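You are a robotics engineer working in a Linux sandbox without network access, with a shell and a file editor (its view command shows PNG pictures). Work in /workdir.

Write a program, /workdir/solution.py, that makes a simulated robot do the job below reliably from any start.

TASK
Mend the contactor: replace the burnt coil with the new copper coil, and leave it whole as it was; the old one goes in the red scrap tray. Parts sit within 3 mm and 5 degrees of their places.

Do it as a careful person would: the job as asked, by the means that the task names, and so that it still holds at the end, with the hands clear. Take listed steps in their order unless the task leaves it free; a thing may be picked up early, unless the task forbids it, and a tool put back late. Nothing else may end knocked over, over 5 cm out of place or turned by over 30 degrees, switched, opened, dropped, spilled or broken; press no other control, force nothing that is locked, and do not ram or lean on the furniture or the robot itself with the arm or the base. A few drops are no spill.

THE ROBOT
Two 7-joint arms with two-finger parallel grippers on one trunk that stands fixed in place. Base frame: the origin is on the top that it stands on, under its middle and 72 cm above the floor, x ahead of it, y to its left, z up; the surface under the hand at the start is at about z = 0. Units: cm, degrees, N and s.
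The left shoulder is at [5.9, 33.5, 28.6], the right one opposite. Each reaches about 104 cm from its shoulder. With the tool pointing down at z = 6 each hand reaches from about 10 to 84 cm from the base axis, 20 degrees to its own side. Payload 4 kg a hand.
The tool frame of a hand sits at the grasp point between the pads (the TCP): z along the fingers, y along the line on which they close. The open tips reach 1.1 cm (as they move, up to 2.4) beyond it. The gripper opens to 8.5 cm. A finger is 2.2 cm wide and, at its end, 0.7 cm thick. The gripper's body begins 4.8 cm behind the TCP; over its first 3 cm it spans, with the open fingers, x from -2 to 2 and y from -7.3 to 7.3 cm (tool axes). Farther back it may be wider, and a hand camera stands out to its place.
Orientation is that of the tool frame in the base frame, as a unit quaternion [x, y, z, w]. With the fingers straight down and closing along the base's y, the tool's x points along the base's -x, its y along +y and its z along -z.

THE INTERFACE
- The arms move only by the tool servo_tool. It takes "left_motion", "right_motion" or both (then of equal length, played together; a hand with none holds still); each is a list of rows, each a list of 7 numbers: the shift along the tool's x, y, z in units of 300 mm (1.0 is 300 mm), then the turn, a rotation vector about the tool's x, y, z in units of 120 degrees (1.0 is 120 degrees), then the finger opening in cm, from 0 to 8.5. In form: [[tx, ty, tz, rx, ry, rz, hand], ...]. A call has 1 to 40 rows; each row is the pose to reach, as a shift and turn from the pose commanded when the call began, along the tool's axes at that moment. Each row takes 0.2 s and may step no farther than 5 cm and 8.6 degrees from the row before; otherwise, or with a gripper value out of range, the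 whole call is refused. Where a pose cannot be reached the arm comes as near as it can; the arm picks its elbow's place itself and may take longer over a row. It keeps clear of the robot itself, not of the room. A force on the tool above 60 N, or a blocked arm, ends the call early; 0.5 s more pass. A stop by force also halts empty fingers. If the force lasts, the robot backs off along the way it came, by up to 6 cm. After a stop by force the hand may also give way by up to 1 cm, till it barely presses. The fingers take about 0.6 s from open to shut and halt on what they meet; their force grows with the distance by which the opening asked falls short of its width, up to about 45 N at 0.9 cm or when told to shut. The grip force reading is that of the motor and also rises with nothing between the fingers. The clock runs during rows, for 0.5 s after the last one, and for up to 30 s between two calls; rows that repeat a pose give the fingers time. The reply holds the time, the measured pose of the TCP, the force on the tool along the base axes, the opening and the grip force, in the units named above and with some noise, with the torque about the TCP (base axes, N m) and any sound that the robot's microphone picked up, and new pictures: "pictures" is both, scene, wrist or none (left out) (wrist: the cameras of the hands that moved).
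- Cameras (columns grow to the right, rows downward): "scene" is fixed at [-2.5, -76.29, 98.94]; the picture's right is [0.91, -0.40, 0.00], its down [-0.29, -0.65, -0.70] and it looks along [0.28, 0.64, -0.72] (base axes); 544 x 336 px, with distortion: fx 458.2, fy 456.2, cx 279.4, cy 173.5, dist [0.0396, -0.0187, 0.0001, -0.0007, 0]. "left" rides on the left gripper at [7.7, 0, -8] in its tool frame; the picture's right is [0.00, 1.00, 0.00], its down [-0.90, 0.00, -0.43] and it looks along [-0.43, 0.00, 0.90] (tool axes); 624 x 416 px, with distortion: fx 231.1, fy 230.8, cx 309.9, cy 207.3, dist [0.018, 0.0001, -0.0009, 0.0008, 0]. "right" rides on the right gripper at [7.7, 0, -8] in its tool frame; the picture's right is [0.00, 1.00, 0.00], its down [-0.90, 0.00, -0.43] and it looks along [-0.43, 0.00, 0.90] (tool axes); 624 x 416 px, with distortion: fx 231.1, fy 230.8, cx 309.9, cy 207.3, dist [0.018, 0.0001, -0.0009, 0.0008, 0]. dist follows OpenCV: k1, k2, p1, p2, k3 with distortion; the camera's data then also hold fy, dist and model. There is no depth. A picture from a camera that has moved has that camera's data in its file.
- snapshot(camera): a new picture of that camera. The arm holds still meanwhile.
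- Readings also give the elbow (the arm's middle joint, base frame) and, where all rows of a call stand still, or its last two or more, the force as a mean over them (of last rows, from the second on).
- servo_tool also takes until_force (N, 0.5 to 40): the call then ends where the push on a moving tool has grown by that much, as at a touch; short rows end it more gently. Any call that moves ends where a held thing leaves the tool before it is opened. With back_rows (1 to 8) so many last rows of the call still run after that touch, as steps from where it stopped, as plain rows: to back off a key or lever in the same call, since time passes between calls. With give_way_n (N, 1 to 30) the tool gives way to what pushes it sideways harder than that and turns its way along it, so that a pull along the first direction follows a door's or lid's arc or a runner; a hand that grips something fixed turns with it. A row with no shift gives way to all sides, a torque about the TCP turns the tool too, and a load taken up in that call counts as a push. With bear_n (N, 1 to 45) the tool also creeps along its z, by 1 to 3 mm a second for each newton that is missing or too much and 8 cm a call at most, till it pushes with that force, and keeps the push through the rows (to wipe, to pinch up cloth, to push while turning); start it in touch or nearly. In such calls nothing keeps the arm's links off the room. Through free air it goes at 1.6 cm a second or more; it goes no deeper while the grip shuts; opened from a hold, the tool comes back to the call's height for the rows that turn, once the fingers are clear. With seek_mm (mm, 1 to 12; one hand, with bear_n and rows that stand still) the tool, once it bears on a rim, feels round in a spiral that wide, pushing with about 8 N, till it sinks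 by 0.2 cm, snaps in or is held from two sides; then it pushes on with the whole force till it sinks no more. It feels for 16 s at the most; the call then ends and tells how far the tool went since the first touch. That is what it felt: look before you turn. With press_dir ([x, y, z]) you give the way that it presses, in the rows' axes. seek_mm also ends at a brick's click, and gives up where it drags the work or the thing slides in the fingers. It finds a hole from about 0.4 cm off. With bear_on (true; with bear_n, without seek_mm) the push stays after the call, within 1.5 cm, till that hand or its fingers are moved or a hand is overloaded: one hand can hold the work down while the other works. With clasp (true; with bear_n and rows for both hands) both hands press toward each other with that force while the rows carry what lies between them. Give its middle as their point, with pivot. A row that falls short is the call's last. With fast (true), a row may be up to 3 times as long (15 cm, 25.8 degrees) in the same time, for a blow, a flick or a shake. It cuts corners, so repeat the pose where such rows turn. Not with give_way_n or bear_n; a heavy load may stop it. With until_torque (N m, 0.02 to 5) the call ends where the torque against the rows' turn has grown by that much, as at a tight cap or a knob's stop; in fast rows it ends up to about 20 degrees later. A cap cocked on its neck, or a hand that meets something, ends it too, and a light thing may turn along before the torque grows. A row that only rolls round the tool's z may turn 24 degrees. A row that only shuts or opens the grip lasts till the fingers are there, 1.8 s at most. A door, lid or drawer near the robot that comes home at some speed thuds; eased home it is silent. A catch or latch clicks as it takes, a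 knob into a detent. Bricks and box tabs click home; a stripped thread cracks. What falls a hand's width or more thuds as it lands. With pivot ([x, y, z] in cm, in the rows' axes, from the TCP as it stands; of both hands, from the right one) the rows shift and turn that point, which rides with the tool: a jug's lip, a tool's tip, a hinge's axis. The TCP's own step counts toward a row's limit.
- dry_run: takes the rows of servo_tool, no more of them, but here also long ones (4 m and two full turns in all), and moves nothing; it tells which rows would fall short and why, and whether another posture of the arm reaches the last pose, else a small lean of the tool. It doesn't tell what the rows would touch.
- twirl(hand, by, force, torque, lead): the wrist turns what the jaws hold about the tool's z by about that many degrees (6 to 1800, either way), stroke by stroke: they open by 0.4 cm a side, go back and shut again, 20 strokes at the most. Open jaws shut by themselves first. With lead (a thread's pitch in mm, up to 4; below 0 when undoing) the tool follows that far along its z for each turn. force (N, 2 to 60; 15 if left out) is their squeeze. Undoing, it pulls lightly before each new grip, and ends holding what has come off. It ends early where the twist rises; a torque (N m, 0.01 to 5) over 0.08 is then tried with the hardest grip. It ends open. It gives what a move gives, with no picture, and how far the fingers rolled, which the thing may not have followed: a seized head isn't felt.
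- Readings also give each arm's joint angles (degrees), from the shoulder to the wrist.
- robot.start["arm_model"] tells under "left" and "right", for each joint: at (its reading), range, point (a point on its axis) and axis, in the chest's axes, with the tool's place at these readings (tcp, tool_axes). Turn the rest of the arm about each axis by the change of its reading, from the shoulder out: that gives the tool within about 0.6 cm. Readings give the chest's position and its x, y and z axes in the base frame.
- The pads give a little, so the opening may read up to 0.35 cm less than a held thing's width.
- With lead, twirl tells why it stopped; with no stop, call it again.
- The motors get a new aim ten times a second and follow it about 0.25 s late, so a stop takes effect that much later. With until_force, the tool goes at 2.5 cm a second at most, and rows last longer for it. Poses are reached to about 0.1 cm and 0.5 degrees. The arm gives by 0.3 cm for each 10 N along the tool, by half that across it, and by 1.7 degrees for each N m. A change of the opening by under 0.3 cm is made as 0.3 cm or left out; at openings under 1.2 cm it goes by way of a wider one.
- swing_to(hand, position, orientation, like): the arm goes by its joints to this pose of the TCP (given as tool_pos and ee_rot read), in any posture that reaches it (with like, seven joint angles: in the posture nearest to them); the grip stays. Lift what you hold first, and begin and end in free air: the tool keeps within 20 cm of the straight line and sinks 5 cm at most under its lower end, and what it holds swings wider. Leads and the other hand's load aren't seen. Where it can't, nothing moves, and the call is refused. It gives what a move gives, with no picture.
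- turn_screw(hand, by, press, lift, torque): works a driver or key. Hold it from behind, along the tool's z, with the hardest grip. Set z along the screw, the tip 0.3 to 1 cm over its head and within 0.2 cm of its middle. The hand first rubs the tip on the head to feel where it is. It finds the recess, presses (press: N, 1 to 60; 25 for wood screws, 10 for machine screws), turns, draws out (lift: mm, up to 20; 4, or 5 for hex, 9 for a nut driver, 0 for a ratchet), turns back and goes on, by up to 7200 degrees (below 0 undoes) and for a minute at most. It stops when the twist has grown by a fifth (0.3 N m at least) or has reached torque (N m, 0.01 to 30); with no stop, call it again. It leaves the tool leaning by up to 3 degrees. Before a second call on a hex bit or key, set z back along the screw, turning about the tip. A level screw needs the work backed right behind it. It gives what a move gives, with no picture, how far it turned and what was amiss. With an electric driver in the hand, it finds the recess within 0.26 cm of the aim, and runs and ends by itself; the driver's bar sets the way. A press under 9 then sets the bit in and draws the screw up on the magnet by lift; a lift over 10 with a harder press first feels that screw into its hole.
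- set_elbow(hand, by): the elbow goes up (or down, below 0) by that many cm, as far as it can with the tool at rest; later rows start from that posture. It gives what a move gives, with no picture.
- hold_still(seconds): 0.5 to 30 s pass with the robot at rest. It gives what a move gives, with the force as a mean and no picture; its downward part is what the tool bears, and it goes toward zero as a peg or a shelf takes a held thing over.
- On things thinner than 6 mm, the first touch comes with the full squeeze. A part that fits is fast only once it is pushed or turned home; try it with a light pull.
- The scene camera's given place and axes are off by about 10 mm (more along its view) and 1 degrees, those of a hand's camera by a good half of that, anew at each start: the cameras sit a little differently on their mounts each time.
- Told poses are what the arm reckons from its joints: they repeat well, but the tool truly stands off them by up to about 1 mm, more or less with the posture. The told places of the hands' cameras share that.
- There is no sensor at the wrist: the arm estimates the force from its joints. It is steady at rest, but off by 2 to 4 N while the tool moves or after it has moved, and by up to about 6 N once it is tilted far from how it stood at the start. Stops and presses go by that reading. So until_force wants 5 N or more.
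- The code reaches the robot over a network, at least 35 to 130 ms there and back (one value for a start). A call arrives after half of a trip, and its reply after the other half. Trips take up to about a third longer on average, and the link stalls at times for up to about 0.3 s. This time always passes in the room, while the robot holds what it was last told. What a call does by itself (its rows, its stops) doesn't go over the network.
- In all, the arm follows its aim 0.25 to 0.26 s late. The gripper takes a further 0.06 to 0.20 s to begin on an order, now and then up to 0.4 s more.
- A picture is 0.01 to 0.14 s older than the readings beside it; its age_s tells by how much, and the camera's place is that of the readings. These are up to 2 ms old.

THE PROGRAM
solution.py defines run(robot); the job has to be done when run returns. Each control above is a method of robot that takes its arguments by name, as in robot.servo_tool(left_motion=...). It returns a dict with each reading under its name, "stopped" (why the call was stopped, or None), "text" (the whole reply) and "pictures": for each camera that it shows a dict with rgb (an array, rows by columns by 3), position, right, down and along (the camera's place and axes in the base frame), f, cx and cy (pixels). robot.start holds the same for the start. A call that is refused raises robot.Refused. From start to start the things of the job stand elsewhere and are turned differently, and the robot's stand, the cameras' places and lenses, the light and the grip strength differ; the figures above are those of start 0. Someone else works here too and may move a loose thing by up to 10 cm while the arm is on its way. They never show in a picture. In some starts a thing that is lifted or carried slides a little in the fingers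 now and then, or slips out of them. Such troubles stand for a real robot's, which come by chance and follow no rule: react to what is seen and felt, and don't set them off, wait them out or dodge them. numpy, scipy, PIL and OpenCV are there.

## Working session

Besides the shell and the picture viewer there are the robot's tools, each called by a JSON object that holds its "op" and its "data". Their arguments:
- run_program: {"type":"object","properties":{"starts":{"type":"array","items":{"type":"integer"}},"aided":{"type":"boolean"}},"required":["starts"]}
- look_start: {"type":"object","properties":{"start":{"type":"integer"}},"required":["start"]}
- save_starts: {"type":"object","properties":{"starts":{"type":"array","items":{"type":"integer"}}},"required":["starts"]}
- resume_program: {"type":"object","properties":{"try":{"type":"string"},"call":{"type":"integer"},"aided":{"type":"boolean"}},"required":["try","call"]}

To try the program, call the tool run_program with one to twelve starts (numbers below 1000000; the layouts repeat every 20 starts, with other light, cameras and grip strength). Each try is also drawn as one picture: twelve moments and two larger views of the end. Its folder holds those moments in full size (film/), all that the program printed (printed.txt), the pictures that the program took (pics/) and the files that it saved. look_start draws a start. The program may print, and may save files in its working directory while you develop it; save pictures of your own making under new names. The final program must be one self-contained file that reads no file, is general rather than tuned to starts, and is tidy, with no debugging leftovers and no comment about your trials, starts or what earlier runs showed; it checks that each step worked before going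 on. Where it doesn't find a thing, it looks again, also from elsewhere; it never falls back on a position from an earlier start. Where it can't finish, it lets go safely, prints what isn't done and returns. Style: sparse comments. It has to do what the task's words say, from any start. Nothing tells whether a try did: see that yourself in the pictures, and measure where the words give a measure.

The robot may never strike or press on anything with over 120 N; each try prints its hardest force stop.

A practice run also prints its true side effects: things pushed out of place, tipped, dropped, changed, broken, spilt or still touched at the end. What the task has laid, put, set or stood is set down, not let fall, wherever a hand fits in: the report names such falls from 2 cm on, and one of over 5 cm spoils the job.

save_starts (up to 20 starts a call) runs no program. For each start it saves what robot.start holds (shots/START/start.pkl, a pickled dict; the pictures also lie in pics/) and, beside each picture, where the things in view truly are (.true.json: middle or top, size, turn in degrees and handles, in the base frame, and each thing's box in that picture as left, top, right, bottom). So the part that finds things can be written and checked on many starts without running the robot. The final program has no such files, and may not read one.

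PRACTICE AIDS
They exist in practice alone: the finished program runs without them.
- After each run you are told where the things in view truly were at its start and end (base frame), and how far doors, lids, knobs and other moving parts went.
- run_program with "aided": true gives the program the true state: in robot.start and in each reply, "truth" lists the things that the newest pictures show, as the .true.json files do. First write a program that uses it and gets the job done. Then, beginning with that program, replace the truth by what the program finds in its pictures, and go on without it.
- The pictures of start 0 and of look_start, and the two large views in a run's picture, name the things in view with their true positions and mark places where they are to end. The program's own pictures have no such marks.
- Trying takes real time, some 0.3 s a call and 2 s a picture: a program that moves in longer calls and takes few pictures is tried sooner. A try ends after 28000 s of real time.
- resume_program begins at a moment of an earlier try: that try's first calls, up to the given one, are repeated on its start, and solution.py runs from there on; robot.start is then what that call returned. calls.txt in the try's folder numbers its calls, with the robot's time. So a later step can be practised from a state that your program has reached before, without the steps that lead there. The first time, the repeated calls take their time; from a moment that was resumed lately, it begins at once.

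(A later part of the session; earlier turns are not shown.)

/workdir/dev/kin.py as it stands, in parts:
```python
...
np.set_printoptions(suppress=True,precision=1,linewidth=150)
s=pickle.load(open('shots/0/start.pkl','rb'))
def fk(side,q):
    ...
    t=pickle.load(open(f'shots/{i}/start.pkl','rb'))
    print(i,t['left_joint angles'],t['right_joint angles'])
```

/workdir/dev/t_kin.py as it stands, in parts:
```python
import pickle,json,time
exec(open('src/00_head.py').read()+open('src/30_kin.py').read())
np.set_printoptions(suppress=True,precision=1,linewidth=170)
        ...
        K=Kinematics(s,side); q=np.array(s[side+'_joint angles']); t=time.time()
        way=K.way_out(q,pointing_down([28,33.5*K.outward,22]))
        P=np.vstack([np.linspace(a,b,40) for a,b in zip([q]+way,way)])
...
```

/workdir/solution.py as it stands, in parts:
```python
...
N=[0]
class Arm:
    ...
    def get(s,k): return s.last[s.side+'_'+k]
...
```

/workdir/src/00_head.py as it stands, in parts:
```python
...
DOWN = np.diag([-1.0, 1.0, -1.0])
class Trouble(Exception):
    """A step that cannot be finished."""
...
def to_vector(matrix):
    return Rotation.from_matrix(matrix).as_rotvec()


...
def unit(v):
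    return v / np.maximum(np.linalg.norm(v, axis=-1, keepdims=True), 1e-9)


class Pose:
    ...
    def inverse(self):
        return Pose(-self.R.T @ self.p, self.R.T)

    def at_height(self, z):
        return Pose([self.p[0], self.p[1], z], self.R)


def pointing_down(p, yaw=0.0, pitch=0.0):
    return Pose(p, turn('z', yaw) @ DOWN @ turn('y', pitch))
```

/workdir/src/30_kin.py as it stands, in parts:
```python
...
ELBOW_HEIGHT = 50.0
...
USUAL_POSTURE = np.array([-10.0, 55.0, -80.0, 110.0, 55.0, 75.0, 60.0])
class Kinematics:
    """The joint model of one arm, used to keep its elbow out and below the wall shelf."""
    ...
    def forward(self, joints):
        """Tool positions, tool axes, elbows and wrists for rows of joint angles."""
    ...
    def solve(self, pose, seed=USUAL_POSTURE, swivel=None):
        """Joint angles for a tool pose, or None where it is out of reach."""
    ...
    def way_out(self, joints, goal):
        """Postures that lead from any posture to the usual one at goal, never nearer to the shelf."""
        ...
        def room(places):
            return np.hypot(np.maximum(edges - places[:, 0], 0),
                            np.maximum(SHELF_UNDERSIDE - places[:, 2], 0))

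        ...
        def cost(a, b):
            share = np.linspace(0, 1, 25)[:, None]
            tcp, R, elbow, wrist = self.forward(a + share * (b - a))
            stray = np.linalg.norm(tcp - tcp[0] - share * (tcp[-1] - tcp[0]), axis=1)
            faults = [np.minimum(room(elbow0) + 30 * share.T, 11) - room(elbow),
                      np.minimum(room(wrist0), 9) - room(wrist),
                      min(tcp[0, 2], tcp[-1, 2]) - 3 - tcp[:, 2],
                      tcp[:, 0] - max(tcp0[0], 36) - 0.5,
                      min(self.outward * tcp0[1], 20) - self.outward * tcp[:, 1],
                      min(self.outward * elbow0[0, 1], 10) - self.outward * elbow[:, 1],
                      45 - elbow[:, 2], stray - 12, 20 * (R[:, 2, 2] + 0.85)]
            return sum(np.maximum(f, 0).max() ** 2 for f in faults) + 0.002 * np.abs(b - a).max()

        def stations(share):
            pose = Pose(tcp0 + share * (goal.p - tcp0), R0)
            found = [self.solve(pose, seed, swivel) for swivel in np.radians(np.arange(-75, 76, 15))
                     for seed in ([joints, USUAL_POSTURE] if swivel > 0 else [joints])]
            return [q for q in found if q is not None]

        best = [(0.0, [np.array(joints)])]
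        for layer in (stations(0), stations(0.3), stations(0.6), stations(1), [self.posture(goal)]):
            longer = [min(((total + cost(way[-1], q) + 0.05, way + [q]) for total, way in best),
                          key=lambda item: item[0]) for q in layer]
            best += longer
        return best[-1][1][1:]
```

```bash
cd /workdir; cat > /tmp/t.py <<'EOF'
import pickle,json,time
src=open('src/30_kin.py').read().replace("            return sum(np.maximum(f","            self.faults=np.array([np.maximum(f,0).max() for f in faults])\n            return sum(np.maximum(f").replace("        best = [(0.0","        self.cost=cost\n        best = [(0.0")
exec(open('src/00_head.py').read()+src)
np.set_printoptions(suppress=True,precision=1,linewidth=170)
s=pickle.load(open(f'shots/0/start.pkl','rb'))
K=Kinematics(s,'left'); q=np.array(s['left_joint angles'])
w=K.way_out(q,pointing_down([28,33.5,22]))
print(K.cost(q,w[0]),K.faults,K.cost(w[0],w[1]),K.faults)
for sw in range(15,76,15):
    r=K.solve(pointing_down([28,33.5,22]),USUAL_POSTURE,np.radians(sw)); print(sw,r,K.cost(q,r),K.faults,K.cost(r,w[1]),K.faults)
EOF
python3 /tmp/t.py
```

```text
1.6171556705307835 [0. 1. 0. 0. 0. 0. 0. 0. 0.] 0.48479595430800604 [0. 0. 0. 0. 0. 0. 0. 0. 0.]
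15 [-102.7   13.3 -110.5  128.    14.8   57.6  163.7] 6.826357619275567 [2.6 0.  0.  0.  0.  0.  0.  0.  0. ] 0.13192157810627225 [0. 0. 0. 0. 0. 0. 0. 0. 0.]
30 [ -89.1   23.2 -107.9  128.    25.2   62.   147.3] 15.131873794584918 [3.9 0.  0.  0.  0.  0.  0.  0.  0. ] 0.09908241407559035 [0. 0. 0. 0. 0. 0. 0. 0. 0.]
45 [ -80.1   33.3 -110.3  128.    33.5   68.6  132.7] 27.095013199102077 [5.2 0.  0.  0.  0.  0.  0.  0.  0. ] 0.06984292458263781 [0. 0. 0. 0. 0. 0. 0. 0. 0.]
60 [ -72.3   43.1 -114.5  128.    39.7   76.8  119.7] 52.55409585946197 [7.2 0.  0.  0.  0.  0.  0.  0.  0. ] 0.043973619011475874 [0. 0. 0. 0. 0. 0. 0. 0. 0.]
75 [ -64.7   52.4 -119.6  128.1   43.7   86.1  108. ] 74.65002566582298 [8.6 0.  0.  0.  0.  0.  0.  0.  0. ] 0.020523321574051238 [0. 0. 0. 0. 0. 0. 0. 0. 0.]
```

```bash
cd /workdir; python3 - <<'EOF'
s=open('src/30_kin.py').read()
s=s.replace("""            faults = [np.minimum(room(elbow0) + 30 * share.T, 11) - room(elbow),
                      np.minimum(room(wrist0), 9) - room(wrist),
""","""            faults = [3 * (np.minimum(room(elbow0), 10) - room(elbow)),
                      3 * (np.minimum(room(wrist0), 9) - room(wrist)),
""").replace("+ 0.002 * np.abs(b - a).max()","+ 0.003 * np.abs(b - a).max()").replace("stations(0.3), stations(0.6), stations(1),","stations(0.2), stations(0.5), stations(1),")
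open('src/30_kin.py','w').write(s)
EOF
sed -i 's/\[28,33.5\*K.outward,22\]/[25,36*K.outward,22]/' dev/t_kin.py; python3 dev/t_kin.py
```

```text
0 l 35.8 2 elb d0 17.5 min 17.5 wrist 7.8 7.8 tcp [24.9 17.5 22. ] [42.6 36.  28.8] ey 35.0 ez 50.0 tilt 7.0 deg 91.0 0.9s
0 r 35.8 1 elb d0 11.7 min 11.7 wrist 5.9 5.9 tcp [ 25. -36.  22.] [ 43.2 -15.9  30.6] ey 46.0 ez 50.0 tilt 3.0 deg 44.0 0.9s
1 l 35.8 2 elb d0 11.0 min 11.0 wrist 11.1 11.1 tcp [25.  21.8 22. ] [49.7 36.  25.5] ey 39.0 ez 50.0 tilt 5.0 deg 85.0 0.9s
1 r 35.8 2 elb d0 7.8 min 7.8 wrist 13.2 13.2 tcp [ 25. -36.  22.] [ 51.9 -16.2  23.4] ey 36.0 ez 50.0 tilt 5.0 deg 88.0 0.9s
2 l 25.8 3 elb d0 16.4 min 14.3 wrist 10.4 10.4 tcp [13.8 16.9 21. ] [42.7 36.8 26.1] ey 1.0 ez 50.0 tilt 29.0 deg 274.0 0.8s
2 r 25.8 2 elb d0 14.3 min 11.5 wrist 11.0 11.0 tcp [ 24.4 -36.   22. ] [ 33.8 -16.3  25.6] ey 34.0 ez 50.0 tilt 6.0 deg 107.0 0.9s
3 l 30.8 4 elb d0 6.8 min 6.8 wrist 9.2 9.2 tcp [15.2 30.8 20. ] [54.6 36.1 27.4] ey 14.0 ez 50.0 tilt 29.0 deg 412.0 1.0s
3 r 30.8 2 elb d0 8.0 min 8.0 wrist 13.2 13.2 tcp [ 24.9 -36.   22. ] [ 43.8 -13.7  23.4] ey 33.0 ez 50.0 tilt 8.0 deg 96.0 1.0s
4 l 30.8 1 elb d0 8.6 min 8.6 wrist 10.1 10.1 tcp [25.  27.8 22. ] [46.4 36.  26.4] ey 48.0 ez 50.0 tilt 10.0 deg 57.0 1.1s
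4 r 30.8 2 elb d0 7.6 min 7.6 wrist 13.3 13.3 tcp [ 24.9 -36.   21.9] [ 44.  -13.1  23.3] ey 33.0 ez 50.0 tilt 8.0 deg 96.0 1.0s
5 l 35.8 2 elb d0 29.8 min 23.1 wrist 11.2 10.6 tcp [21.6 36.  21.9] [25.4 61.5 34.7] ey 33.0 ez 50.0 tilt 26.0 deg 240.0 0.9s
5 r 35.8 2 elb d0 13.4 min 13.4 wrist 9.1 9.1 tcp [ 25. -36.  22.] [ 44.6 -11.1  27.5] ey 32.0 ez 50.0 tilt 8.0 deg 99.0 1.0s
6 l 25.8 2 elb d0 7.1 min 7.0 wrist 13.3 13.3 tcp [23.2  6.  21.6] [37.2 36.  23.3] ey 27.0 ez 50.0 tilt 12.0 deg 122.0 0.9s
6 r 25.8 2 elb d0 14.1 min 14.1 wrist 4.4 4.4 tcp [ 13.7 -36.8  21. ] [ 38.7 -24.9  32.2] ey 4.0 ez 50.0 tilt 29.0 deg 275.0 0.8s
7 l 30.8 3 elb d0 17.5 min 17.5 wrist 5.6 5.6 tcp [23.8 35.6 19.5] [40.  39.4 31.5] ey 34.0 ez 50.0 tilt 32.0 deg 244.0 1.0s
7 r 30.8 4 elb d0 7.0 min 7.0 wrist 13.2 13.2 tcp [ 23.7 -36.   20.2] [45.9 -1.8 23.3] ey 20.0 ez 50.0 tilt 17.0 deg 157.0 0.9s
8 l 30.8 1 elb d0 7.0 min 7.0 wrist 13.2 13.2 tcp [25.  18.1 22. ] [51.2 36.  23.3] ey 42.0 ez 50.0 tilt 11.0 deg 65.0 1.0s
8 r 30.8 2 elb d0 11.5 min 11.5 wrist 10.2 10.2 tcp [ 23.6 -36.   22. ] [ 42.9 -16.5  26.4] ey 34.0 ez 50.0 tilt 12.0 deg 105.0 1.0s
9 l 30.8 3 elb d0 7.4 min 7.4 wrist 7.6 7.6 tcp [15.1 32.8 20. ] [50.8 37.6 28.9] ey 21.0 ez 50.0 tilt 29.0 deg 378.0 0.9s
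9 r 30.8 2 elb d0 6.7 min 6.7 wrist 13.2 12.9 tcp [ 23.6 -36.   20.6] [45.2 -8.5 23.7] ey 29.0 ez 50.0 tilt 15.0 deg 115.0 1.0s
10 l 35.8 3 elb d0 9.0 min 9.0 wrist 7.1 7.1 tcp [13.6 31.6 21. ] [51.6 49.7 29.4] ey 17.0 ez 50.0 tilt 30.0 deg 438.0 0.9s
10 r 35.8 4 elb d0 17.1 min 17.1 wrist 13.3 13.3 tcp [ 24.5 -36.   20.8] [37.4  3.2 23.3] ey 19.0 ez 50.0 tilt 8.0 deg 171.0 1.0s
11 l 35.8 5 elb d0 7.8 min 7.7 wrist 13.2 13.1 tcp [13.6 31.6 21. ] [52.6 46.  25.6] ey 15.0 ez 50.0 tilt 30.0 deg 453.0 1.0s
11 r 35.8 4 elb d0 16.7 min 16.7 wrist 13.2 13.2 tcp [ 24.8 -36.   20.8] [37.6  1.8 23.3] ey 20.0 ez 50.0 tilt 11.0 deg 154.0 0.9s
12 l 25.8 3 elb d0 20.9 min 12.9 wrist 7.3 7.3 tcp [23.2 28.3 19.3] [25.3 36.5 29.3] ey 34.0 ez 50.0 tilt 28.0 deg 220.0 0.8s
12 r 25.8 4 elb d0 7.1 min 7.1 wrist 13.2 13.2 tcp [ 24.8 -36.   20.9] [37.6  0.7 23.3] ey 21.0 ez 50.0 tilt 11.0 deg 153.0 0.9s
13 l 25.8 1 elb d0 8.5 min 8.5 wrist 5.6 5.6 tcp [25.  25.2 22. ] [56.7 36.  31. ] ey 45.0 ez 50.0 tilt 9.0 deg 65.0 1.0s
13 r 25.8 1 elb d0 8.1 min 8.1 wrist 13.2 13.2 tcp [ 25. -36.  22.] [ 48.7 -24.   23.3] ey 49.0 ez 50.0 tilt 7.0 deg 52.0 1.0s
14 l 35.8 4 elb d0 8.3 min 8.3 wrist 13.2 13.1 tcp [13.6 31.6 21. ] [55.5 40.4 25.8] ey 12.0 ez 50.0 tilt 30.0 deg 451.0 0.9s
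14 r 35.8 3 elb d0 11.1 min 11.1 wrist 13.2 13.2 tcp [ 23.7 -36.   20.3] [45.8 -3.9 23.4] ey 22.0 ez 50.0 tilt 16.0 deg 152.0 0.9s
15 l 35.8 2 elb d0 11.0 min 11.0 wrist 13.2 10.6 tcp [13.6 31.6 21. ] [48.2 49.1 28.3] ey 18.0 ez 50.0 tilt 30.0 deg 333.0 0.9s
15 r 35.8 3 elb d0 19.8 min 19.8 wrist 6.1 6.1 tcp [ 23.8 -36.   19.9] [37.2 -5.3 30.5] ey 27.0 ez 50.0 tilt 15.0 deg 167.0 0.9s
16 l 30.8 4 elb d0 9.3 min 9.3 wrist 13.3 13.3 tcp [15.1 31.3 20.1] [48.2 36.1 23.6] ey 14.0 ez 50.0 tilt 29.0 deg 385.0 1.0s
16 r 30.8 2 elb d0 6.8 min 6.8 wrist 13.2 12.9 tcp [ 23.6 -36.   20.7] [45.  -9.3 23.7] ey 29.0 ez 50.0 tilt 15.0 deg 114.0 1.0s
17 l 30.8 2 elb d0 13.2 min 13.2 wrist 10.4 10.4 tcp [24.8 19.5 22. ] [41.7 36.  26.2] ey 36.0 ez 50.0 tilt 7.0 deg 90.0 1.0s
17 r 30.8 2 elb d0 16.0 min 15.5 wrist 8.5 8.5 tcp [ 23.5 -36.   22. ] [36.4 -9.6 28.1] ey 30.0 ez 50.0 tilt 9.0 deg 133.0 1.0s
18 l 30.8 4 elb d0 6.6 min 6.6 wrist 7.9 7.9 tcp [22.7 19.5 19.4] [41.6 36.6 28.6] ey 34.0 ez 50.0 tilt 22.0 deg 311.0 0.9s
18 r 30.8 2 elb d0 14.0 min 14.0 wrist 9.5 9.5 tcp [ 24.8 -36.   22. ] [ 41.2 -20.5  27. ] ey 37.0 ez 50.0 tilt 6.0 deg 87.0 1.0s
19 l 25.8 2 elb d0 16.4 min 12.4 wrist 10.3 10.3 tcp [24.3 17.8 22. ] [33.1 36.  26.2] ey 33.0 ez 50.0 tilt 7.0 deg 116.0 0.9s
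19 r 25.8 2 elb d0 9.0 min 8.9 wrist 13.2 13.2 tcp [ 23.1 -36.   22. ] [36.4 -9.7 23.3] ey 29.0 ez 50.0 tilt 11.0 deg 123.0 1.1s
```

```bash
cd /workdir; python3 - <<'EOF'
s=open('src/30_kin.py').read()
s=s.replace("""                      45 - elbow[:, 2], stray - 12,""","""                      18 - np.linalg.norm((tcp - self.shoulder)[:, :2], axis=1),
                      45 - elbow[:, 2], stray - 12,""")
open('src/30_kin.py','w').write(s)
EOF
sed -i 's/\[25,36\*K.outward,22\]/[27,38*K.outward,22]/' dev/t_kin.py; python3 dev/t_kin.py | awk '{print}' | cut -c1-150 | grep -E "^(2 l|3 l|5 l|6 r|6 l|7 l|9 l|10 l|11 l|12 l|12 r|13|14 l|15 l|16 l|18 l|19)"
cat > src/40_arm.py <<'EOF'


# ---------------------------------------------------------------- moving an arm

class Arm:
    def __init__(self, robot, side):
        self.robot, self.side = robot, side
        self.joints = Kinematics(robot.start, side)
        self.outward = self.joints.outward
        self.reply = robot.start
        self.aim = self.pose
        self.opening = 8.5
        self.holding = False
        self.parked = False

    def reading(self, name):
        return self.reply[f'{self.side}_{name}']

    @property
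    def pose(self):
        return Pose(self.reading('tool_pos'), Rotation.from_quat(self.reading('ee_rot')).as_matrix())

    @property
    def gap(self):
        return self.reading('finger_gap')

    @property
    def push(self):
        return self.reading('contact_force')[2]

    def _take(self, reply, aim):
        self.reply, self.parked = reply, False
        self.aim = self.pose if reply['stopped'] else aim
        return reply['stopped']

    def move(self, goal=None, opening=None, step=2.0, hold=1, **options):
        """A straight move; tells why it was stopped, if it was."""
        goal = goal or self.aim
        if opening is not None:
            self.opening = opening
        way = self.aim.inverse() @ goal
        spin = np.degrees(to_vector(way.R))
        count = int(max(1, np.ceil(np.linalg.norm(way.p) / step), np.ceil(np.linalg.norm(spin) / 6)))
        count = min(count, 40 - hold)
        rows = [[*map(float, np.r_[way.p / 30, spin / 120] * min(k + 1, count) / count), float(self.opening)]
                for k in range(count + hold)]
        return self._take(self.robot.servo_tool(**{f'{self.side}_motion': rows}, **options), goal)

    def swing(self, goal, posture):
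        reply = self.robot.swing_to(hand=self.side, position=goal.p.tolist(), like=posture.tolist(),
                                    orientation=Rotation.from_matrix(goal.R).as_quat().tolist())
        return self._take(reply, goal)

    def angles(self, pose):
        yaw, pitch, roll = Rotation.from_matrix(pose.R @ DOWN).as_euler('ZYX', degrees=True)
        return np.array([self.outward * ((self.outward * yaw + 100) % 360 - 100), pitch, roll])

    def route(self, start, goal):
        """Poses and postures along the straight way, near enough for the swings between them."""
        a, b = self.angles(start), self.angles(goal)
        stops = []
        for share in np.linspace(0, 1, 2 + int(np.linalg.norm(goal.p - start.p) / 4 + np.abs(b - a).max() / 30)):
            R = Rotation.from_euler('ZYX', a + share * (b - a), degrees=True).as_matrix() @ DOWN
            pose = Pose(start.p + share * (goal.p - start.p), R)
            posture = self.joints.posture(pose)
            if posture is not None:
                stops.append((pose, posture))
        if posture is None:
            return None
        route, now = [], np.array(self.reading('joint angles'))
        while stops:
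            k = max(i for i, (_, q) in enumerate(stops) if i == 0 or self.straight(now, q))
            route.append(stops[k])
            now, stops = stops[k][1], stops[k + 1:]
        return route

    def straight(self, a, b):
        share = np.linspace(0, 1, 9)[:, None]
        tcp, R, elbow, _ = self.joints.forward(a + share * (b - a))
        stray = tcp - tcp[0] - share * (tcp[-1] - tcp[0])
        lean = R[:, :, 2] - unit(R[0, :, 2] + share * (R[-1, :, 2] - R[0, :, 2]))
        return (np.abs(stray).max() < 1.5 and stray[:, 2].min() > -0.4 and np.abs(lean).max() < 0.1
                and elbow[:, 2].max() < max(elbow[0, 2], ELBOW_HEIGHT + 5) + 0.5)

    def travel(self, goal):
        route = self.route(self.aim, goal)
        if route is None:
            raise Trouble(f'the {self.side} hand cannot reach {goal.p.round(1)}')
        for pose, posture in route:
            stopped = self.swing(pose, posture)
            if stopped:
                raise Trouble(stopped)

    def unfold(self):
        goal = pointing_down([27, 38 * self.outward, 22])
        for posture in self.joints.way_out(np.array(self.reading('joint angles')), goal):
            stopped = self.swing(self.joints.pose(posture), posture)
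            if stopped:
                raise Trouble(stopped)

    def park(self):
        if self.parked:
            return
        if self.aim.p[2] < 17:
            self.move(self.aim.at_height(17), step=3)
        if self.outward * self.aim.p[1] < 36:
            self.travel(pointing_down([28, 38 * self.outward, 22]))
        self.travel(pointing_down([21, 57 * self.outward, 22], 45 * self.outward))
        self.parked = True
EOF
cat > dev/a2.py <<'EOF'
import pickle
np.set_printoptions(suppress=True,precision=2,linewidth=200)
KNOWN={}; N=[0]
_take=Arm._take
def take(s,reply,aim):
    r=_take(s,reply,aim); p=s.pose
    ex=[l for l in reply['text'].split('\n') if not l.startswith(('left','right','chest','clock','stops so'))]
    print('t=%.1f'%reply['clock'],s.side,'p',p.p,'err',p.p-aim.p,'rot',np.degrees(to_vector(p.R@aim.R.T)),'F',s.reading('contact_force'),'gap',s.gap,'gf',s.reading('finger_force'),'elb',s.reading('elbow'),ex or '')
    if r and 'as much as was asked' not in r:
        snap(s,'stopped'); s.robot.hold_still(seconds=1); snap(s,'stopped2'); snap(s,'stopped3','scene'); raise Trouble(r)
    return r
Arm._take=take
def snap(s,name,cam=None):
    r=s.robot.snapshot(camera=cam or s.side)
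    pic=r['pictures'][cam or s.side]; N[0]+=1
    pickle.dump(dict(pic=pic,tcp=(s.pose.p,s.pose.R),truth=r.get('truth'),gap=s.gap,side=s.side),open('%02d_%s.pkl'%(N[0],name),'wb'))
    note(r,name)
def note(r,tag):
    for x in r.get('truth') or []:
        if 'centre' in x and any(k in x['name'] for k in('coil','head','spring','tray','base')):
            if KNOWN.get(x['name'])!=x: print('      TRUTH',tag,x['name'],x['centre'],x['yaw'],x['tilt'],x['foot_top_z'])
            KNOWN[x['name']]=x
def xy(n): return np.array(KNOWN[n]['centre'][:2]+[0.])
def Z(z): return np.array([0,0,z])
PD=pointing_down
def pick(a,name,dz,yawoff,opening,shut,lo=-90,tag=''):
    for k in range(4):
        c=xy(name); yaw=(KNOWN[name]['yaw']+yawoff-lo)%180+lo if yawoff is not None else 0
        z=KNOWN[name]['foot_top_z'][0]+dz
        a.travel(PD(c+Z(max(z+6.5,12)),yaw)); a.move(opening=opening); snap(a,tag+'_over')
        if np.linalg.norm(xy(name)-c)>0.2: print('MOVED',name); continue
        a.move(PD(c+Z(z),yaw),step=1.5); snap(a,tag+'_pre')
        if np.linalg.norm(xy(name)-c)>0.2: print('MOVED LATE',name); a.move(a.aim.at_height(13)); continue
        a.move(opening=shut,hold=3); snap(a,tag+'_grip')
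        return z
def inhand(a,name):
    x=KNOWN[name]; P=a.pose
    o=np.array(x['centre'])-P.p
    print('      INHAND',name,P.R.T@o,'tilt',x['tilt'],'yaw',x['yaw'])
    return o,x['foot_top_z'][0]-P.p[2]
def carry(a,name,to,zfoot,clear,opening,tag,yaw=0,release=True):
    a.move(a.aim+Z(1.6),step=0.3)
    a.move(a.aim.at_height(clear),step=1.5); snap(a,tag+'_up'); o,f=inhand(a,name)
    a.travel(PD([to[0],to[1],clear],yaw)); snap(a,tag+'_there'); o,f=inhand(a,name)
    t=PD([to[0]-o[0],to[1]-o[1],zfoot-f],yaw)
    if release:
        a.move(t+Z(0.9 if zfoot!=3.4 else 2.6),step=1.5)
        snap(a,tag+'_low'); inhand(a,name)
        a.move(t+Z(-0.5),step=0.25,until_force=6); snap(a,tag+'_down'); inhand(a,name)
        a.move(opening=opening,hold=2)
        a.move(a.aim.at_height(max(12,a.aim.p[2]+6)),step=2); snap(a,tag+'_left')
    return t
def run(robot):
    try: job(robot)
    except Trouble as e: print('LOST',e)
def job(robot):
    note(robot.start,'start')
    L=Arm(robot,'left'); R=Arm(robot,'right')
    L.unfold(); R.unfold(); R.park()
    h=xy('contactor head')
    for a in (L,R):
        sg=a.outward
        if a is R: a.travel(PD([28,38*sg,22]))
        a.travel(PD([30,22*sg,22])); snap(a,'survey')
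        a.travel(PD(h+[2,0,20])); snap(a,'cal0')
        a.travel(PD(h+[0,0,16],50*sg)); snap(a,'cal1')
        a.travel(PD(h+[0,0,16],-45*sg)); snap(a,'cal2')
        a.travel(PD(h+[-2,0,16],0,-20)); snap(a,'cal3')
        if a is L: L.park()
    pick(R,'contactor head',4.7,90,7.5,0,tag='head')
    carry(R,'contactor head',h+[3,-13,0],0.9,14,7.5,'head')
    pick(R,'return spring',3.0,None,4.6,2.6,tag='spring')
    carry(R,'return spring',h+[2,10.5,0] if np.linalg.norm(xy('new copper coil')-h-[2,10.5,0])>8 else h+[-8.5,-12,0],0.9,12,4.4,'spring')
    pick(R,'burnt coil',3.9,90,6.0,0,tag='burnt')
    carry(R,'burnt coil',xy('red scrap tray'),1.3,13.5,6,'burnt')
    c=xy('new copper coil')
    a=L if np.linalg.norm(c+Z(36)-[5.9,33.5,28.6])>25.5 else R
    if a is L: R.park(); L.travel(PD([28,38,22]))
    pick(a,'new copper coil',3.9,90,6.2,0,lo=-60 if a is L else -120,tag='new')
    carry(a,'new copper coil',h,3.4,11,6,'new')
    if a is L: L.park(); R.travel(PD([28,-38,22]))
    pick(R,'return spring',3.0,None,4.6,2.6,tag='spring2')
    carry(R,'return spring',xy('new copper coil'),6.2,12,4.4,'spring2')
    pick(R,'contactor head',4.7,90,7.5,0,tag='head2')
    t=carry(R,'contactor head',h,4.6,14,7.5,'head2',release=False)
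    R.move(t+Z(2),step=1); snap(R,'head2_low'); inhand(R,'contactor head')
    R.move(t+Z(-2.2),step=0.2,until_force=40); snap(R,'head2_down'); inhand(R,'contactor head')
    R.move(t); R.move(opening=7.5,hold=2); R.move(PD(h+Z(17))); snap(R,'end')
    R.park()
EOF
cat src/00_head.py src/30_kin.py src/40_arm.py dev/a2.py > solution.py
```

```text
2 l 25.8 3 elb d0 16.4 min 14.8 wrist 10.4 9.9 tcp [24.3 16.9 22. ] [42.7 38.  27.2] ey 1.0 ez 50.0 tilt 12.0 deg 330.0 0.9s
3 l 30.8 4 elb d0 6.8 min 6.8 wrist 9.2 9.2 tcp [24.9 30.8 17.1] [54.6 38.  27.4] ey 15.0 ez 50.0 tilt 18.0 deg 414.0 1.0s
5 l 35.8 3 elb d0 29.8 min 25.8 wrist 11.2 11.2 tcp [23.  37.8 22. ] [27.  61.5 34.7] ey 26.0 ez 50.0 tilt 14.0 deg 317.0 1.0s
6 l 25.8 2 elb d0 7.1 min 7.0 wrist 13.3 13.3 tcp [25.3  6.  21.5] [37.2 38.  23.3] ey 27.0 ez 50.0 tilt 12.0 deg 120.0 1.0s
6 r 25.8 3 elb d0 14.1 min 11.6 wrist 4.4 4.4 tcp [ 24.8 -38.   22. ] [ 38.7 -24.9  32.2] ey 4.0 ez 50.0 tilt 18.0 deg 288.0 0.9s
7 l 30.8 3 elb d0 17.5 min 17.5 wrist 5.6 5.6 tcp [25.9 36.9 19.6] [40.  40.8 32.3] ey 34.0 ez 50.0 tilt 32.0 deg 238.0 0.8s
9 l 30.8 4 elb d0 7.4 min 7.4 wrist 7.6 7.6 tcp [25.9 36.5 18.8] [50.8 38.  28.9] ey 21.0 ez 50.0 tilt 16.0 deg 431.0 0.9s
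10 l 35.8 2 elb d0 9.0 min 8.8 wrist 7.1 7.1 tcp [25.9 37.5 17.5] [51.6 49.7 29.4] ey 30.0 ez 50.0 tilt 28.0 deg 321.0 0.9s
11 l 35.8 2 elb d0 7.8 min 7.2 wrist 13.2 13.2 tcp [25.9 35.7 14. ] [52.6 45.9 23.4] ey 26.0 ez 50.0 tilt 33.0 deg 319.0 0.9s
12 l 25.8 3 elb d0 20.9 min 13.0 wrist 7.3 7.3 tcp [24.2 28.3 19.2] [27.  38.  29.3] ey 34.0 ez 50.0 tilt 24.0 deg 215.0 0.8s
12 r 25.8 4 elb d0 7.1 min 7.1 wrist 13.2 13.2 tcp [ 26.8 -38.   20.8] [37.6  0.7 23.3] ey 21.0 ez 50.0 tilt 10.0 deg 149.0 0.9s
13 l 25.8 1 elb d0 8.5 min 8.5 wrist 5.6 5.6 tcp [27.  25.2 22. ] [56.7 38.  31. ] ey 45.0 ez 50.0 tilt 9.0 deg 62.0 1.0s
13 r 25.8 1 elb d0 8.1 min 8.1 wrist 13.2 13.2 tcp [ 27. -38.  22.] [ 48.7 -24.   23.3] ey 49.0 ez 50.0 tilt 6.0 deg 48.0 1.0s
14 l 35.8 2 elb d0 8.3 min 7.0 wrist 13.2 13.2 tcp [27.  33.1 17. ] [55.5 39.8 23.4] ey 23.0 ez 50.0 tilt 15.0 deg 390.0 1.0s
15 l 35.8 3 elb d0 11.0 min 11.0 wrist 13.2 13.2 tcp [26.9 36.2 19. ] [48.2 49.1 23.3] ey 32.0 ez 50.0 tilt 17.0 deg 373.0 0.9s
16 l 30.8 4 elb d0 9.3 min 9.3 wrist 13.3 13.1 tcp [24.8 31.3 16.1] [48.2 38.  23.5] ey 14.0 ez 50.0 tilt 20.0 deg 399.0 1.0s
18 l 30.8 4 elb d0 6.6 min 6.6 wrist 7.9 7.9 tcp [24.8 19.5 19.7] [41.6 38.2 28.9] ey 34.0 ez 50.0 tilt 22.0 deg 303.0 0.9s
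19 l 25.8 2 elb d0 16.4 min 12.4 wrist 10.3 10.3 tcp [26.3 17.8 22. ] [33.1 38.  26.2] ey 33.0 ez 50.0 tilt 7.0 deg 113.0 0.9s
19 r 25.8 2 elb d0 9.0 min 8.9 wrist 13.2 13.2 tcp [ 25.2 -38.   21.9] [36.4 -9.7 23.3] ey 29.0 ez 50.0 tilt 10.0 deg 122.0 1.0s
```

{"op": "run_program", "data": {"starts": [2,13,6], "aided": true}}

```text
start 2: the program ran to its end; ended at 228 s after 164 calls; force stops 0; side effects: none; picture: runs/008_start2/film.png
truly, at the start (base frame, cm): new copper coil middle [22.5, 25.9, 2.5], turned 122.0 degrees; contactor head middle [25.3, 0.0, 8.0], turned -90.0 degrees; red scrap tray top [27.8, -25.0, 1.3], turned -90.0 degrees; contactor leaflet middle [51.4, 3.7, 13.3], turned -91.0 degrees; red scrap tray middle [27.8, -25.0, 2.0], turned -90.0 degrees; contactor base middle [25.3, 0.0, 3.3], turned -90.0 degrees; repair kit board middle [25.8, 0.0, 0.5], turned -90.0 degrees
truly, at the end (base frame, cm): new copper coil middle [25.3, -0.1, 5.0], turned 90.0 degrees; contactor head middle [25.3, -0.1, 8.0], turned -90.0 degrees; burnt coil middle [27.8, -24.9, 2.9], turned -90.0 degrees; red scrap tray top [27.8, -25.0, 1.3], turned -90.0 degrees; red scrap tray middle [27.8, -25.0, 2.0], turned -90.0 degrees
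1] 
t=204.4 right p [ 28.3  -13.01   7.19] err [ 0.   -0.01 -0.01] rot [ 0.    0.23 -0.11] F [0.3, 0.5, -6.5] gap 5.6 gf 43.7 elb [42.7, -39.12, 48.4] 
t=206.2 right p [ 28.27 -13.05  13.97] err [-0.03 -0.05 -0.03] rot [ 0.    0.23 -0.11] F [0.7, 0.8, -5.9] gap 5.6 gf 43.3 elb [39.82, -41.41, 52.2] 
      TRUTH head2_up contactor head [28.4, -13.0, 12.7] -90.0 0 [9.3, 16.0]
      INHAND contactor head [-0.13  0.05  1.27] tilt 0 yaw -90.0
t=208.2 right p [25.28  0.01 14.  ] err [-0.02  0.01  0.  ] rot [-0.11  0.23 -0.11] F [1.2, 0.2, -3.6] gap 5.6 gf 44.0 elb [40.8, -26.6, 51.3] 
      TRUTH head2_there contactor head [25.4, 0.0, 12.7] -90.0 0 [9.3, 16.1]
      INHAND contactor head [-0.13 -0.01  1.3 ] tilt 0 yaw -90.0
t=209.8 right p [25.15 -0.01 11.32] err [-0.03 -0.02  0.02] rot [-0.11  0.34 -0.11] F [0.4, 0.8, -4.3] gap 5.6 gf 43.5 elb [41.41, -25.79, 50.2] 
      TRUTH head2_low contactor head [25.2, 0.0, 10.0] -90.0 0 [6.6, 13.4]
      INHAND contactor head [-0.06  0.01  1.32] tilt 0 yaw -90.0
t=214.4 right p [25.18 -0.14  9.27] err [-0.   -0.15  2.17] rot [-0.11 -0.11  0.  ] F [1.7, -1.6, -2.7] gap 5.6 gf 43.4 elb [41.79, -25.09, 49.19] ['heard: snap', "stopped in row 20 (right hand): the force on the tool changed by as much as was asked; the commanded pose now lies on the row's line, as far along as the tool got"]
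      TRUTH head2_down contactor head [25.3, -0.1, 8.0] -90.0 0 [4.6, 11.4]
      INHAND contactor head [-0.12  0.04  1.27] tilt 0 yaw -90.0
t=215.6 right p [25.17 -0.12  9.27] err [-0.01 -0.13 -0.03] rot [-0.34 -0.11  0.  ] F [0.3, -5.9, -2.1] gap 5.6 gf 43.8 elb [41.81, -25.0, 49.3] 
t=217.6 right p [25.17 -0.12  9.27] err [-0.01 -0.13 -0.03] rot [-0.34 -0.11  0.  ] F [1.1, 0.7, -1.4] gap 7.56 gf 0.0 elb [41.81, -25.0, 49.3] 
t=219.2 right p [25.33  0.16 16.98] err [ 0.03  0.16 -0.02] rot [0.23 0.   0.  ] F [0.6, 0.6, -3.7] gap 7.56 gf 0.0 elb [39.81, -27.4, 53.1] 
t=222.0 right p [ 26.9  -22.8   20.01] err [-0.02  0.    0.01] rot [0.   0.   0.23] F [0.5, 2.8, -2.1] gap 7.56 gf 0.0 elb [36.6, -52.7, 49.7] 
t=224.6 right p [ 27.99 -38.02  22.  ] err [-0.01 -0.02  0.  ] rot [0.11 0.   0.23] F [0.4, 1.9, -2.0] gap 7.56 gf 0.1 elb [17.89, -67.6, 49.41] 
t=227.0 right p [ 23.02 -51.6   21.97] err [ 0.02 -0.03 -0.03] rot [0.03 0.11 0.09] F [0.8, 1.9, -2.4] gap 7.56 gf 0.1 elb [-3.3, -68.42, 49.39] 
t=228.2 right p [ 20.97 -56.98  21.94] err [-0.03  0.02 -0.06] rot [-0.04 -0.11 -0.18] F [1.5, 2.2, -3.5] gap 7.56 gf 0.1 elb [-8.9, -66.3, 49.6]

start 13: the program ran to its end; ended at 227 s after 173 calls; force stops 0; side effects: none; picture: runs/008_start13/film.png
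truly, at the start (base frame, cm): new copper coil middle [34.4, 24.9, 2.5], turned 136.0 degrees; contactor head middle [25.3, 0.0, 8.0], turned -90.0 degrees; red scrap tray top [27.8, -25.0, 1.3], turned -90.0 degrees; red scrap tray middle [27.8, -25.0, 2.0], turned -90.0 degrees; contactor leaflet middle [50.4, 6.4, 13.3], turned -89.0 degrees; contactor base middle [25.3, 0.0, 3.3], turned -90.0 degrees; repair kit board middle [25.8, 0.0, 0.5], turned -90.0 degrees
truly, at the end (base frame, cm): new copper coil middle [25.3, 0.0, 5.0], turned 90.0 degrees; return spring middle [25.3, 0.0, 7.2], turned -90.0 degrees; contactor head middle [25.3, 0.0, 8.0], turned -90.0 degrees; burnt coil middle [27.8, -25.1, 2.9], turned -90.0 degrees; red scrap tray top [27.8, -25.0, 1.3], turned -90.0 degrees; red scrap tray middle [27.8, -25.0, 2.0], turned -90.0 degrees
[ 28.31 -13.     7.22] err [0.01 0.   0.02] rot [ 0.   -0.11  0.  ] F [-0.4, -2.4, -4.4] gap 5.6 gf 35.2 elb [42.51, -39.0, 48.6] 
t=205.5 right p [ 28.27 -12.99  14.04] err [-0.03  0.01  0.04] rot [ 0.   -0.11  0.  ] F [-1.5, -1.1, -5.1] gap 5.6 gf 35.8 elb [39.7, -41.29, 52.4] 
      TRUTH head2_up contactor head [28.3, -13.0, 12.7] -90.0 0 [9.3, 16.1]
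      INHAND contactor head [-0.03 -0.01  1.34] tilt 0 yaw -90.0
t=207.4 right p [25.32  0.06 14.04] err [0.02 0.06 0.04] rot [ 0.   -0.11  0.  ] F [-1.1, -3.0, -4.9] gap 5.6 gf 35.5 elb [40.7, -26.5, 51.49] 
      TRUTH head2_there contactor head [25.4, 0.0, 12.7] -90.0 0 [9.3, 16.0]
      INHAND contactor head [-0.08 -0.06  1.34] tilt 0 yaw -90.0
t=208.8 right p [25.25  0.03 11.31] err [ 0.03 -0.03 -0.03] rot [ 0.   -0.11  0.  ] F [0.4, -2.6, -2.3] gap 5.6 gf 36.0 elb [41.31, -25.68, 50.3] 
      TRUTH head2_low contactor head [25.3, 0.0, 9.9] -90.0 0 [6.6, 13.3]
      INHAND contactor head [-0.05 -0.03  1.41] tilt 0 yaw -90.0
t=213.3 right p [25.24  0.03  9.26] err [ 0.02 -0.03  2.12] rot [ 0.   -0.34  0.11] F [0.6, -2.6, -5.4] gap 5.6 gf 35.9 elb [41.82, -24.99, 49.32] ['heard: snap', "stopped in row 20 (right hand): the force on the tool changed by as much as was asked; the commanded pose now lies on the row's line, as far along as the tool got"]
      TRUTH head2_down contactor head [25.3, 0.0, 8.0] -90.0 0 [4.6, 11.4]
      INHAND contactor head [-0.05 -0.03  1.26] tilt 0 yaw -90.0
t=214.3 right p [25.26  0.04  9.26] err [ 0.04 -0.02 -0.08] rot [-0.11 -0.11  0.11] F [1.6, -5.0, -7.2] gap 5.6 gf 35.1 elb [41.8, -25.1, 49.2] 
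t=216.3 right p [25.26  0.04  9.26] err [ 0.04 -0.02 -0.08] rot [-0.11 -0.11  0.11] F [-0.6, -3.4, -1.0] gap 7.55 gf 0.0 elb [41.8, -25.01, 49.2] 
t=217.9 right p [25.28  0.05 17.07] err [-0.02  0.05  0.07] rot [0.23 0.34 0.11] F [0.1, -3.3, -1.4] gap 7.55 gf 0.0 elb [39.82, -27.58, 53.1] 
t=220.6 right p [ 26.9  -22.79  19.95] err [-0.02  0.01 -0.05] rot [-0.11  0.23  0.23] F [0.5, 0.4, 0.3] gap 7.55 gf 0.0 elb [36.72, -52.59, 49.59] 
t=223.2 right p [ 27.98 -37.99  21.99] err [-0.02  0.01 -0.01] rot [-0.23  0.23  0.23] F [-0.3, -1.9, -1.5] gap 7.55 gf 0.0 elb [17.89, -67.49, 49.6] 
t=225.5 right p [ 23.04 -51.61  21.98] err [ 0.04 -0.04 -0.02] rot [-0.05  0.25  0.09] F [0.6, -2.5, -2.7] gap 7.55 gf 0.0 elb [-3.2, -68.38, 49.39] 
t=226.7 right p [ 21.04 -57.02  22.  ] err [ 0.04 -0.02  0.  ] rot [-0.11  0.04 -0.13] F [1.3, -0.4, -3.5] gap 7.55 gf 0.1 elb [-8.81, -66.31, 49.69]

start 6: the program ran to its end; ended at 250 s after 176 calls; force stops 0; side effects: none; picture: runs/008_start6/film.png
truly, at the start (base frame, cm): new copper coil middle [30.5, 21.2, 2.5], turned -52.0 degrees; contactor head middle [25.3, -5.0, 8.0], turned -90.0 degrees; red scrap tray top [27.8, -30.0, 1.3], turned -90.0 degrees; contactor leaflet middle [51.6, 2.6, 13.3], turned -91.0 degrees; contactor base middle [25.3, -5.0, 3.3], turned -90.0 degrees; repair kit board middle [25.8, -5.0, 0.5], turned -90.0 degrees; red scrap tray middle [27.8, -30.0, 2.0], turned -90.0 degrees; spares board middle [32.2, -30.0, 70.5], turned -90.0 degrees; links middle [33.0, -22.2, 71.7], turned 0.0 degrees; fuses middle [33.0, -30.0, 71.7], turned 0.0 degrees; motor kit board middle [51.2, -5.0, 70.7], turned -90.0 degrees
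truly, at the end (base frame, cm): new copper coil middle [25.3, -5.0, 5.0], turned -90.0 degrees; return spring middle [25.3, -4.9, 7.2], turned -90.0 degrees; contactor head middle [25.3, -5.0, 8.0], turned -90.0 degrees; burnt coil middle [28.0, -29.9, 2.9], turned -90.0 degrees; red scrap tray top [27.8, -30.0, 1.3], turned -90.0 degrees; red scrap tray middle [27.8, -30.0, 2.0], turned -90.0 degrees
.5 right p [ 28.35 -17.99   7.14] err [ 0.05  0.01 -0.06] rot [-0.11 -0.11  0.11] F [-0.4, 0.1, -2.7] gap 5.6 gf 42.2 elb [41.1, -44.69, 48.71] 
t=229.2 right p [ 28.32 -18.    14.04] err [0.02 0.   0.04] rot [0.   0.   0.11] F [-0.2, 0.4, -3.5] gap 5.6 gf 42.7 elb [37.6, -46.99, 52.49] 
      TRUTH head2_up contactor head [28.3, -18.0, 12.7] -90.0 0 [9.3, 16.1]
      INHAND contactor head [0.02 0.   1.34] tilt 0 yaw -90.0
t=231.3 right p [25.33 -5.03 13.99] err [ 0.03 -0.03 -0.01] rot [-0.11  0.    0.11] F [-2.2, 0.0, -2.8] gap 5.6 gf 43.1 elb [41.3, -31.29, 51.5] 
      TRUTH head2_there contactor head [25.3, -5.0, 12.6] -90.0 0 [9.3, 16.0]
      INHAND contactor head [0.03 0.03 1.39] tilt 0 yaw -90.0
t=232.7 right p [25.31 -5.01 11.26] err [-0.02  0.02 -0.03] rot [-0.11  0.    0.11] F [-0.9, -0.1, -2.4] gap 5.6 gf 42.6 elb [41.99, -30.41, 50.3] 
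      TRUTH head2_low contactor head [25.3, -5.0, 9.9] -90.0 0 [6.6, 13.3]
      INHAND contactor head [0.01 0.01 1.36] tilt 0 yaw -90.0
t=237.1 right p [25.31 -5.04  9.31] err [-0.02 -0.01  2.22] rot [ 0.   -0.11  0.23] F [-1.2, 0.3, -1.3] gap 5.6 gf 43.2 elb [42.6, -29.71, 49.2] ['heard: snap', "stopped in row 19 (right hand): the force on the tool changed by as much as was asked; the commanded pose now lies on the row's line, as far along as the tool got"]
      TRUTH head2_down contactor head [25.3, -5.0, 8.0] -90.0 0 [4.6, 11.4]
      INHAND contactor head [0.01 0.04 1.31] tilt 0 yaw -90.0
t=238.2 right p [25.31 -5.05  9.32] err [-0.02 -0.02  0.03] rot [ 0.   -0.11  0.11] F [-3.3, 3.0, 0.6] gap 5.6 gf 42.4 elb [42.52, -29.7, 49.21] 
t=240.2 right p [25.31 -5.05  9.31] err [-0.02 -0.02  0.02] rot [ 0.11 -0.11  0.11] F [-0.9, 0.3, 1.1] gap 7.56 gf 0.0 elb [42.52, -29.7, 49.21] 
t=241.7 right p [25.38 -5.04 17.03] err [ 0.08 -0.04  0.03] rot [ 0.    0.   -0.34] F [-0.4, -0.1, 0.0] gap 7.56 gf 0.1 elb [40.1, -32.28, 53.21] 
t=244.6 right p [ 27.05 -27.02  20.3 ] err [-0.05 -0.02 -0.03] rot [ 0.23 -0.11  0.  ] F [-1.1, -0.3, -0.6] gap 7.56 gf 0.1 elb [31.79, -58.2, 50.29] 
t=246.8 right p [ 28.03 -38.07  21.97] err [ 0.03 -0.07 -0.03] rot [ 0.23 -0.11  0.  ] F [-1.2, 0.7, 0.7] gap 7.56 gf 0.1 elb [17.12, -67.61, 49.91] 
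t=249.1 right p [ 23.07 -51.6   22.02] err [ 0.07 -0.03  0.02] rot [-0.14 -0.08 -0.02] F [-1.6, 0.1, -0.6] gap 7.56 gf 0.0 elb [-3.49, -68.1, 49.79] 
t=250.3 right p [ 20.99 -57.06  21.97] err [-0.01 -0.06 -0.03] rot [0.15 0.06 0.08] F [-0.1, 0.1, -1.7] gap 7.56 gf 0.0 elb [-9.0, -65.99, 49.88]
```

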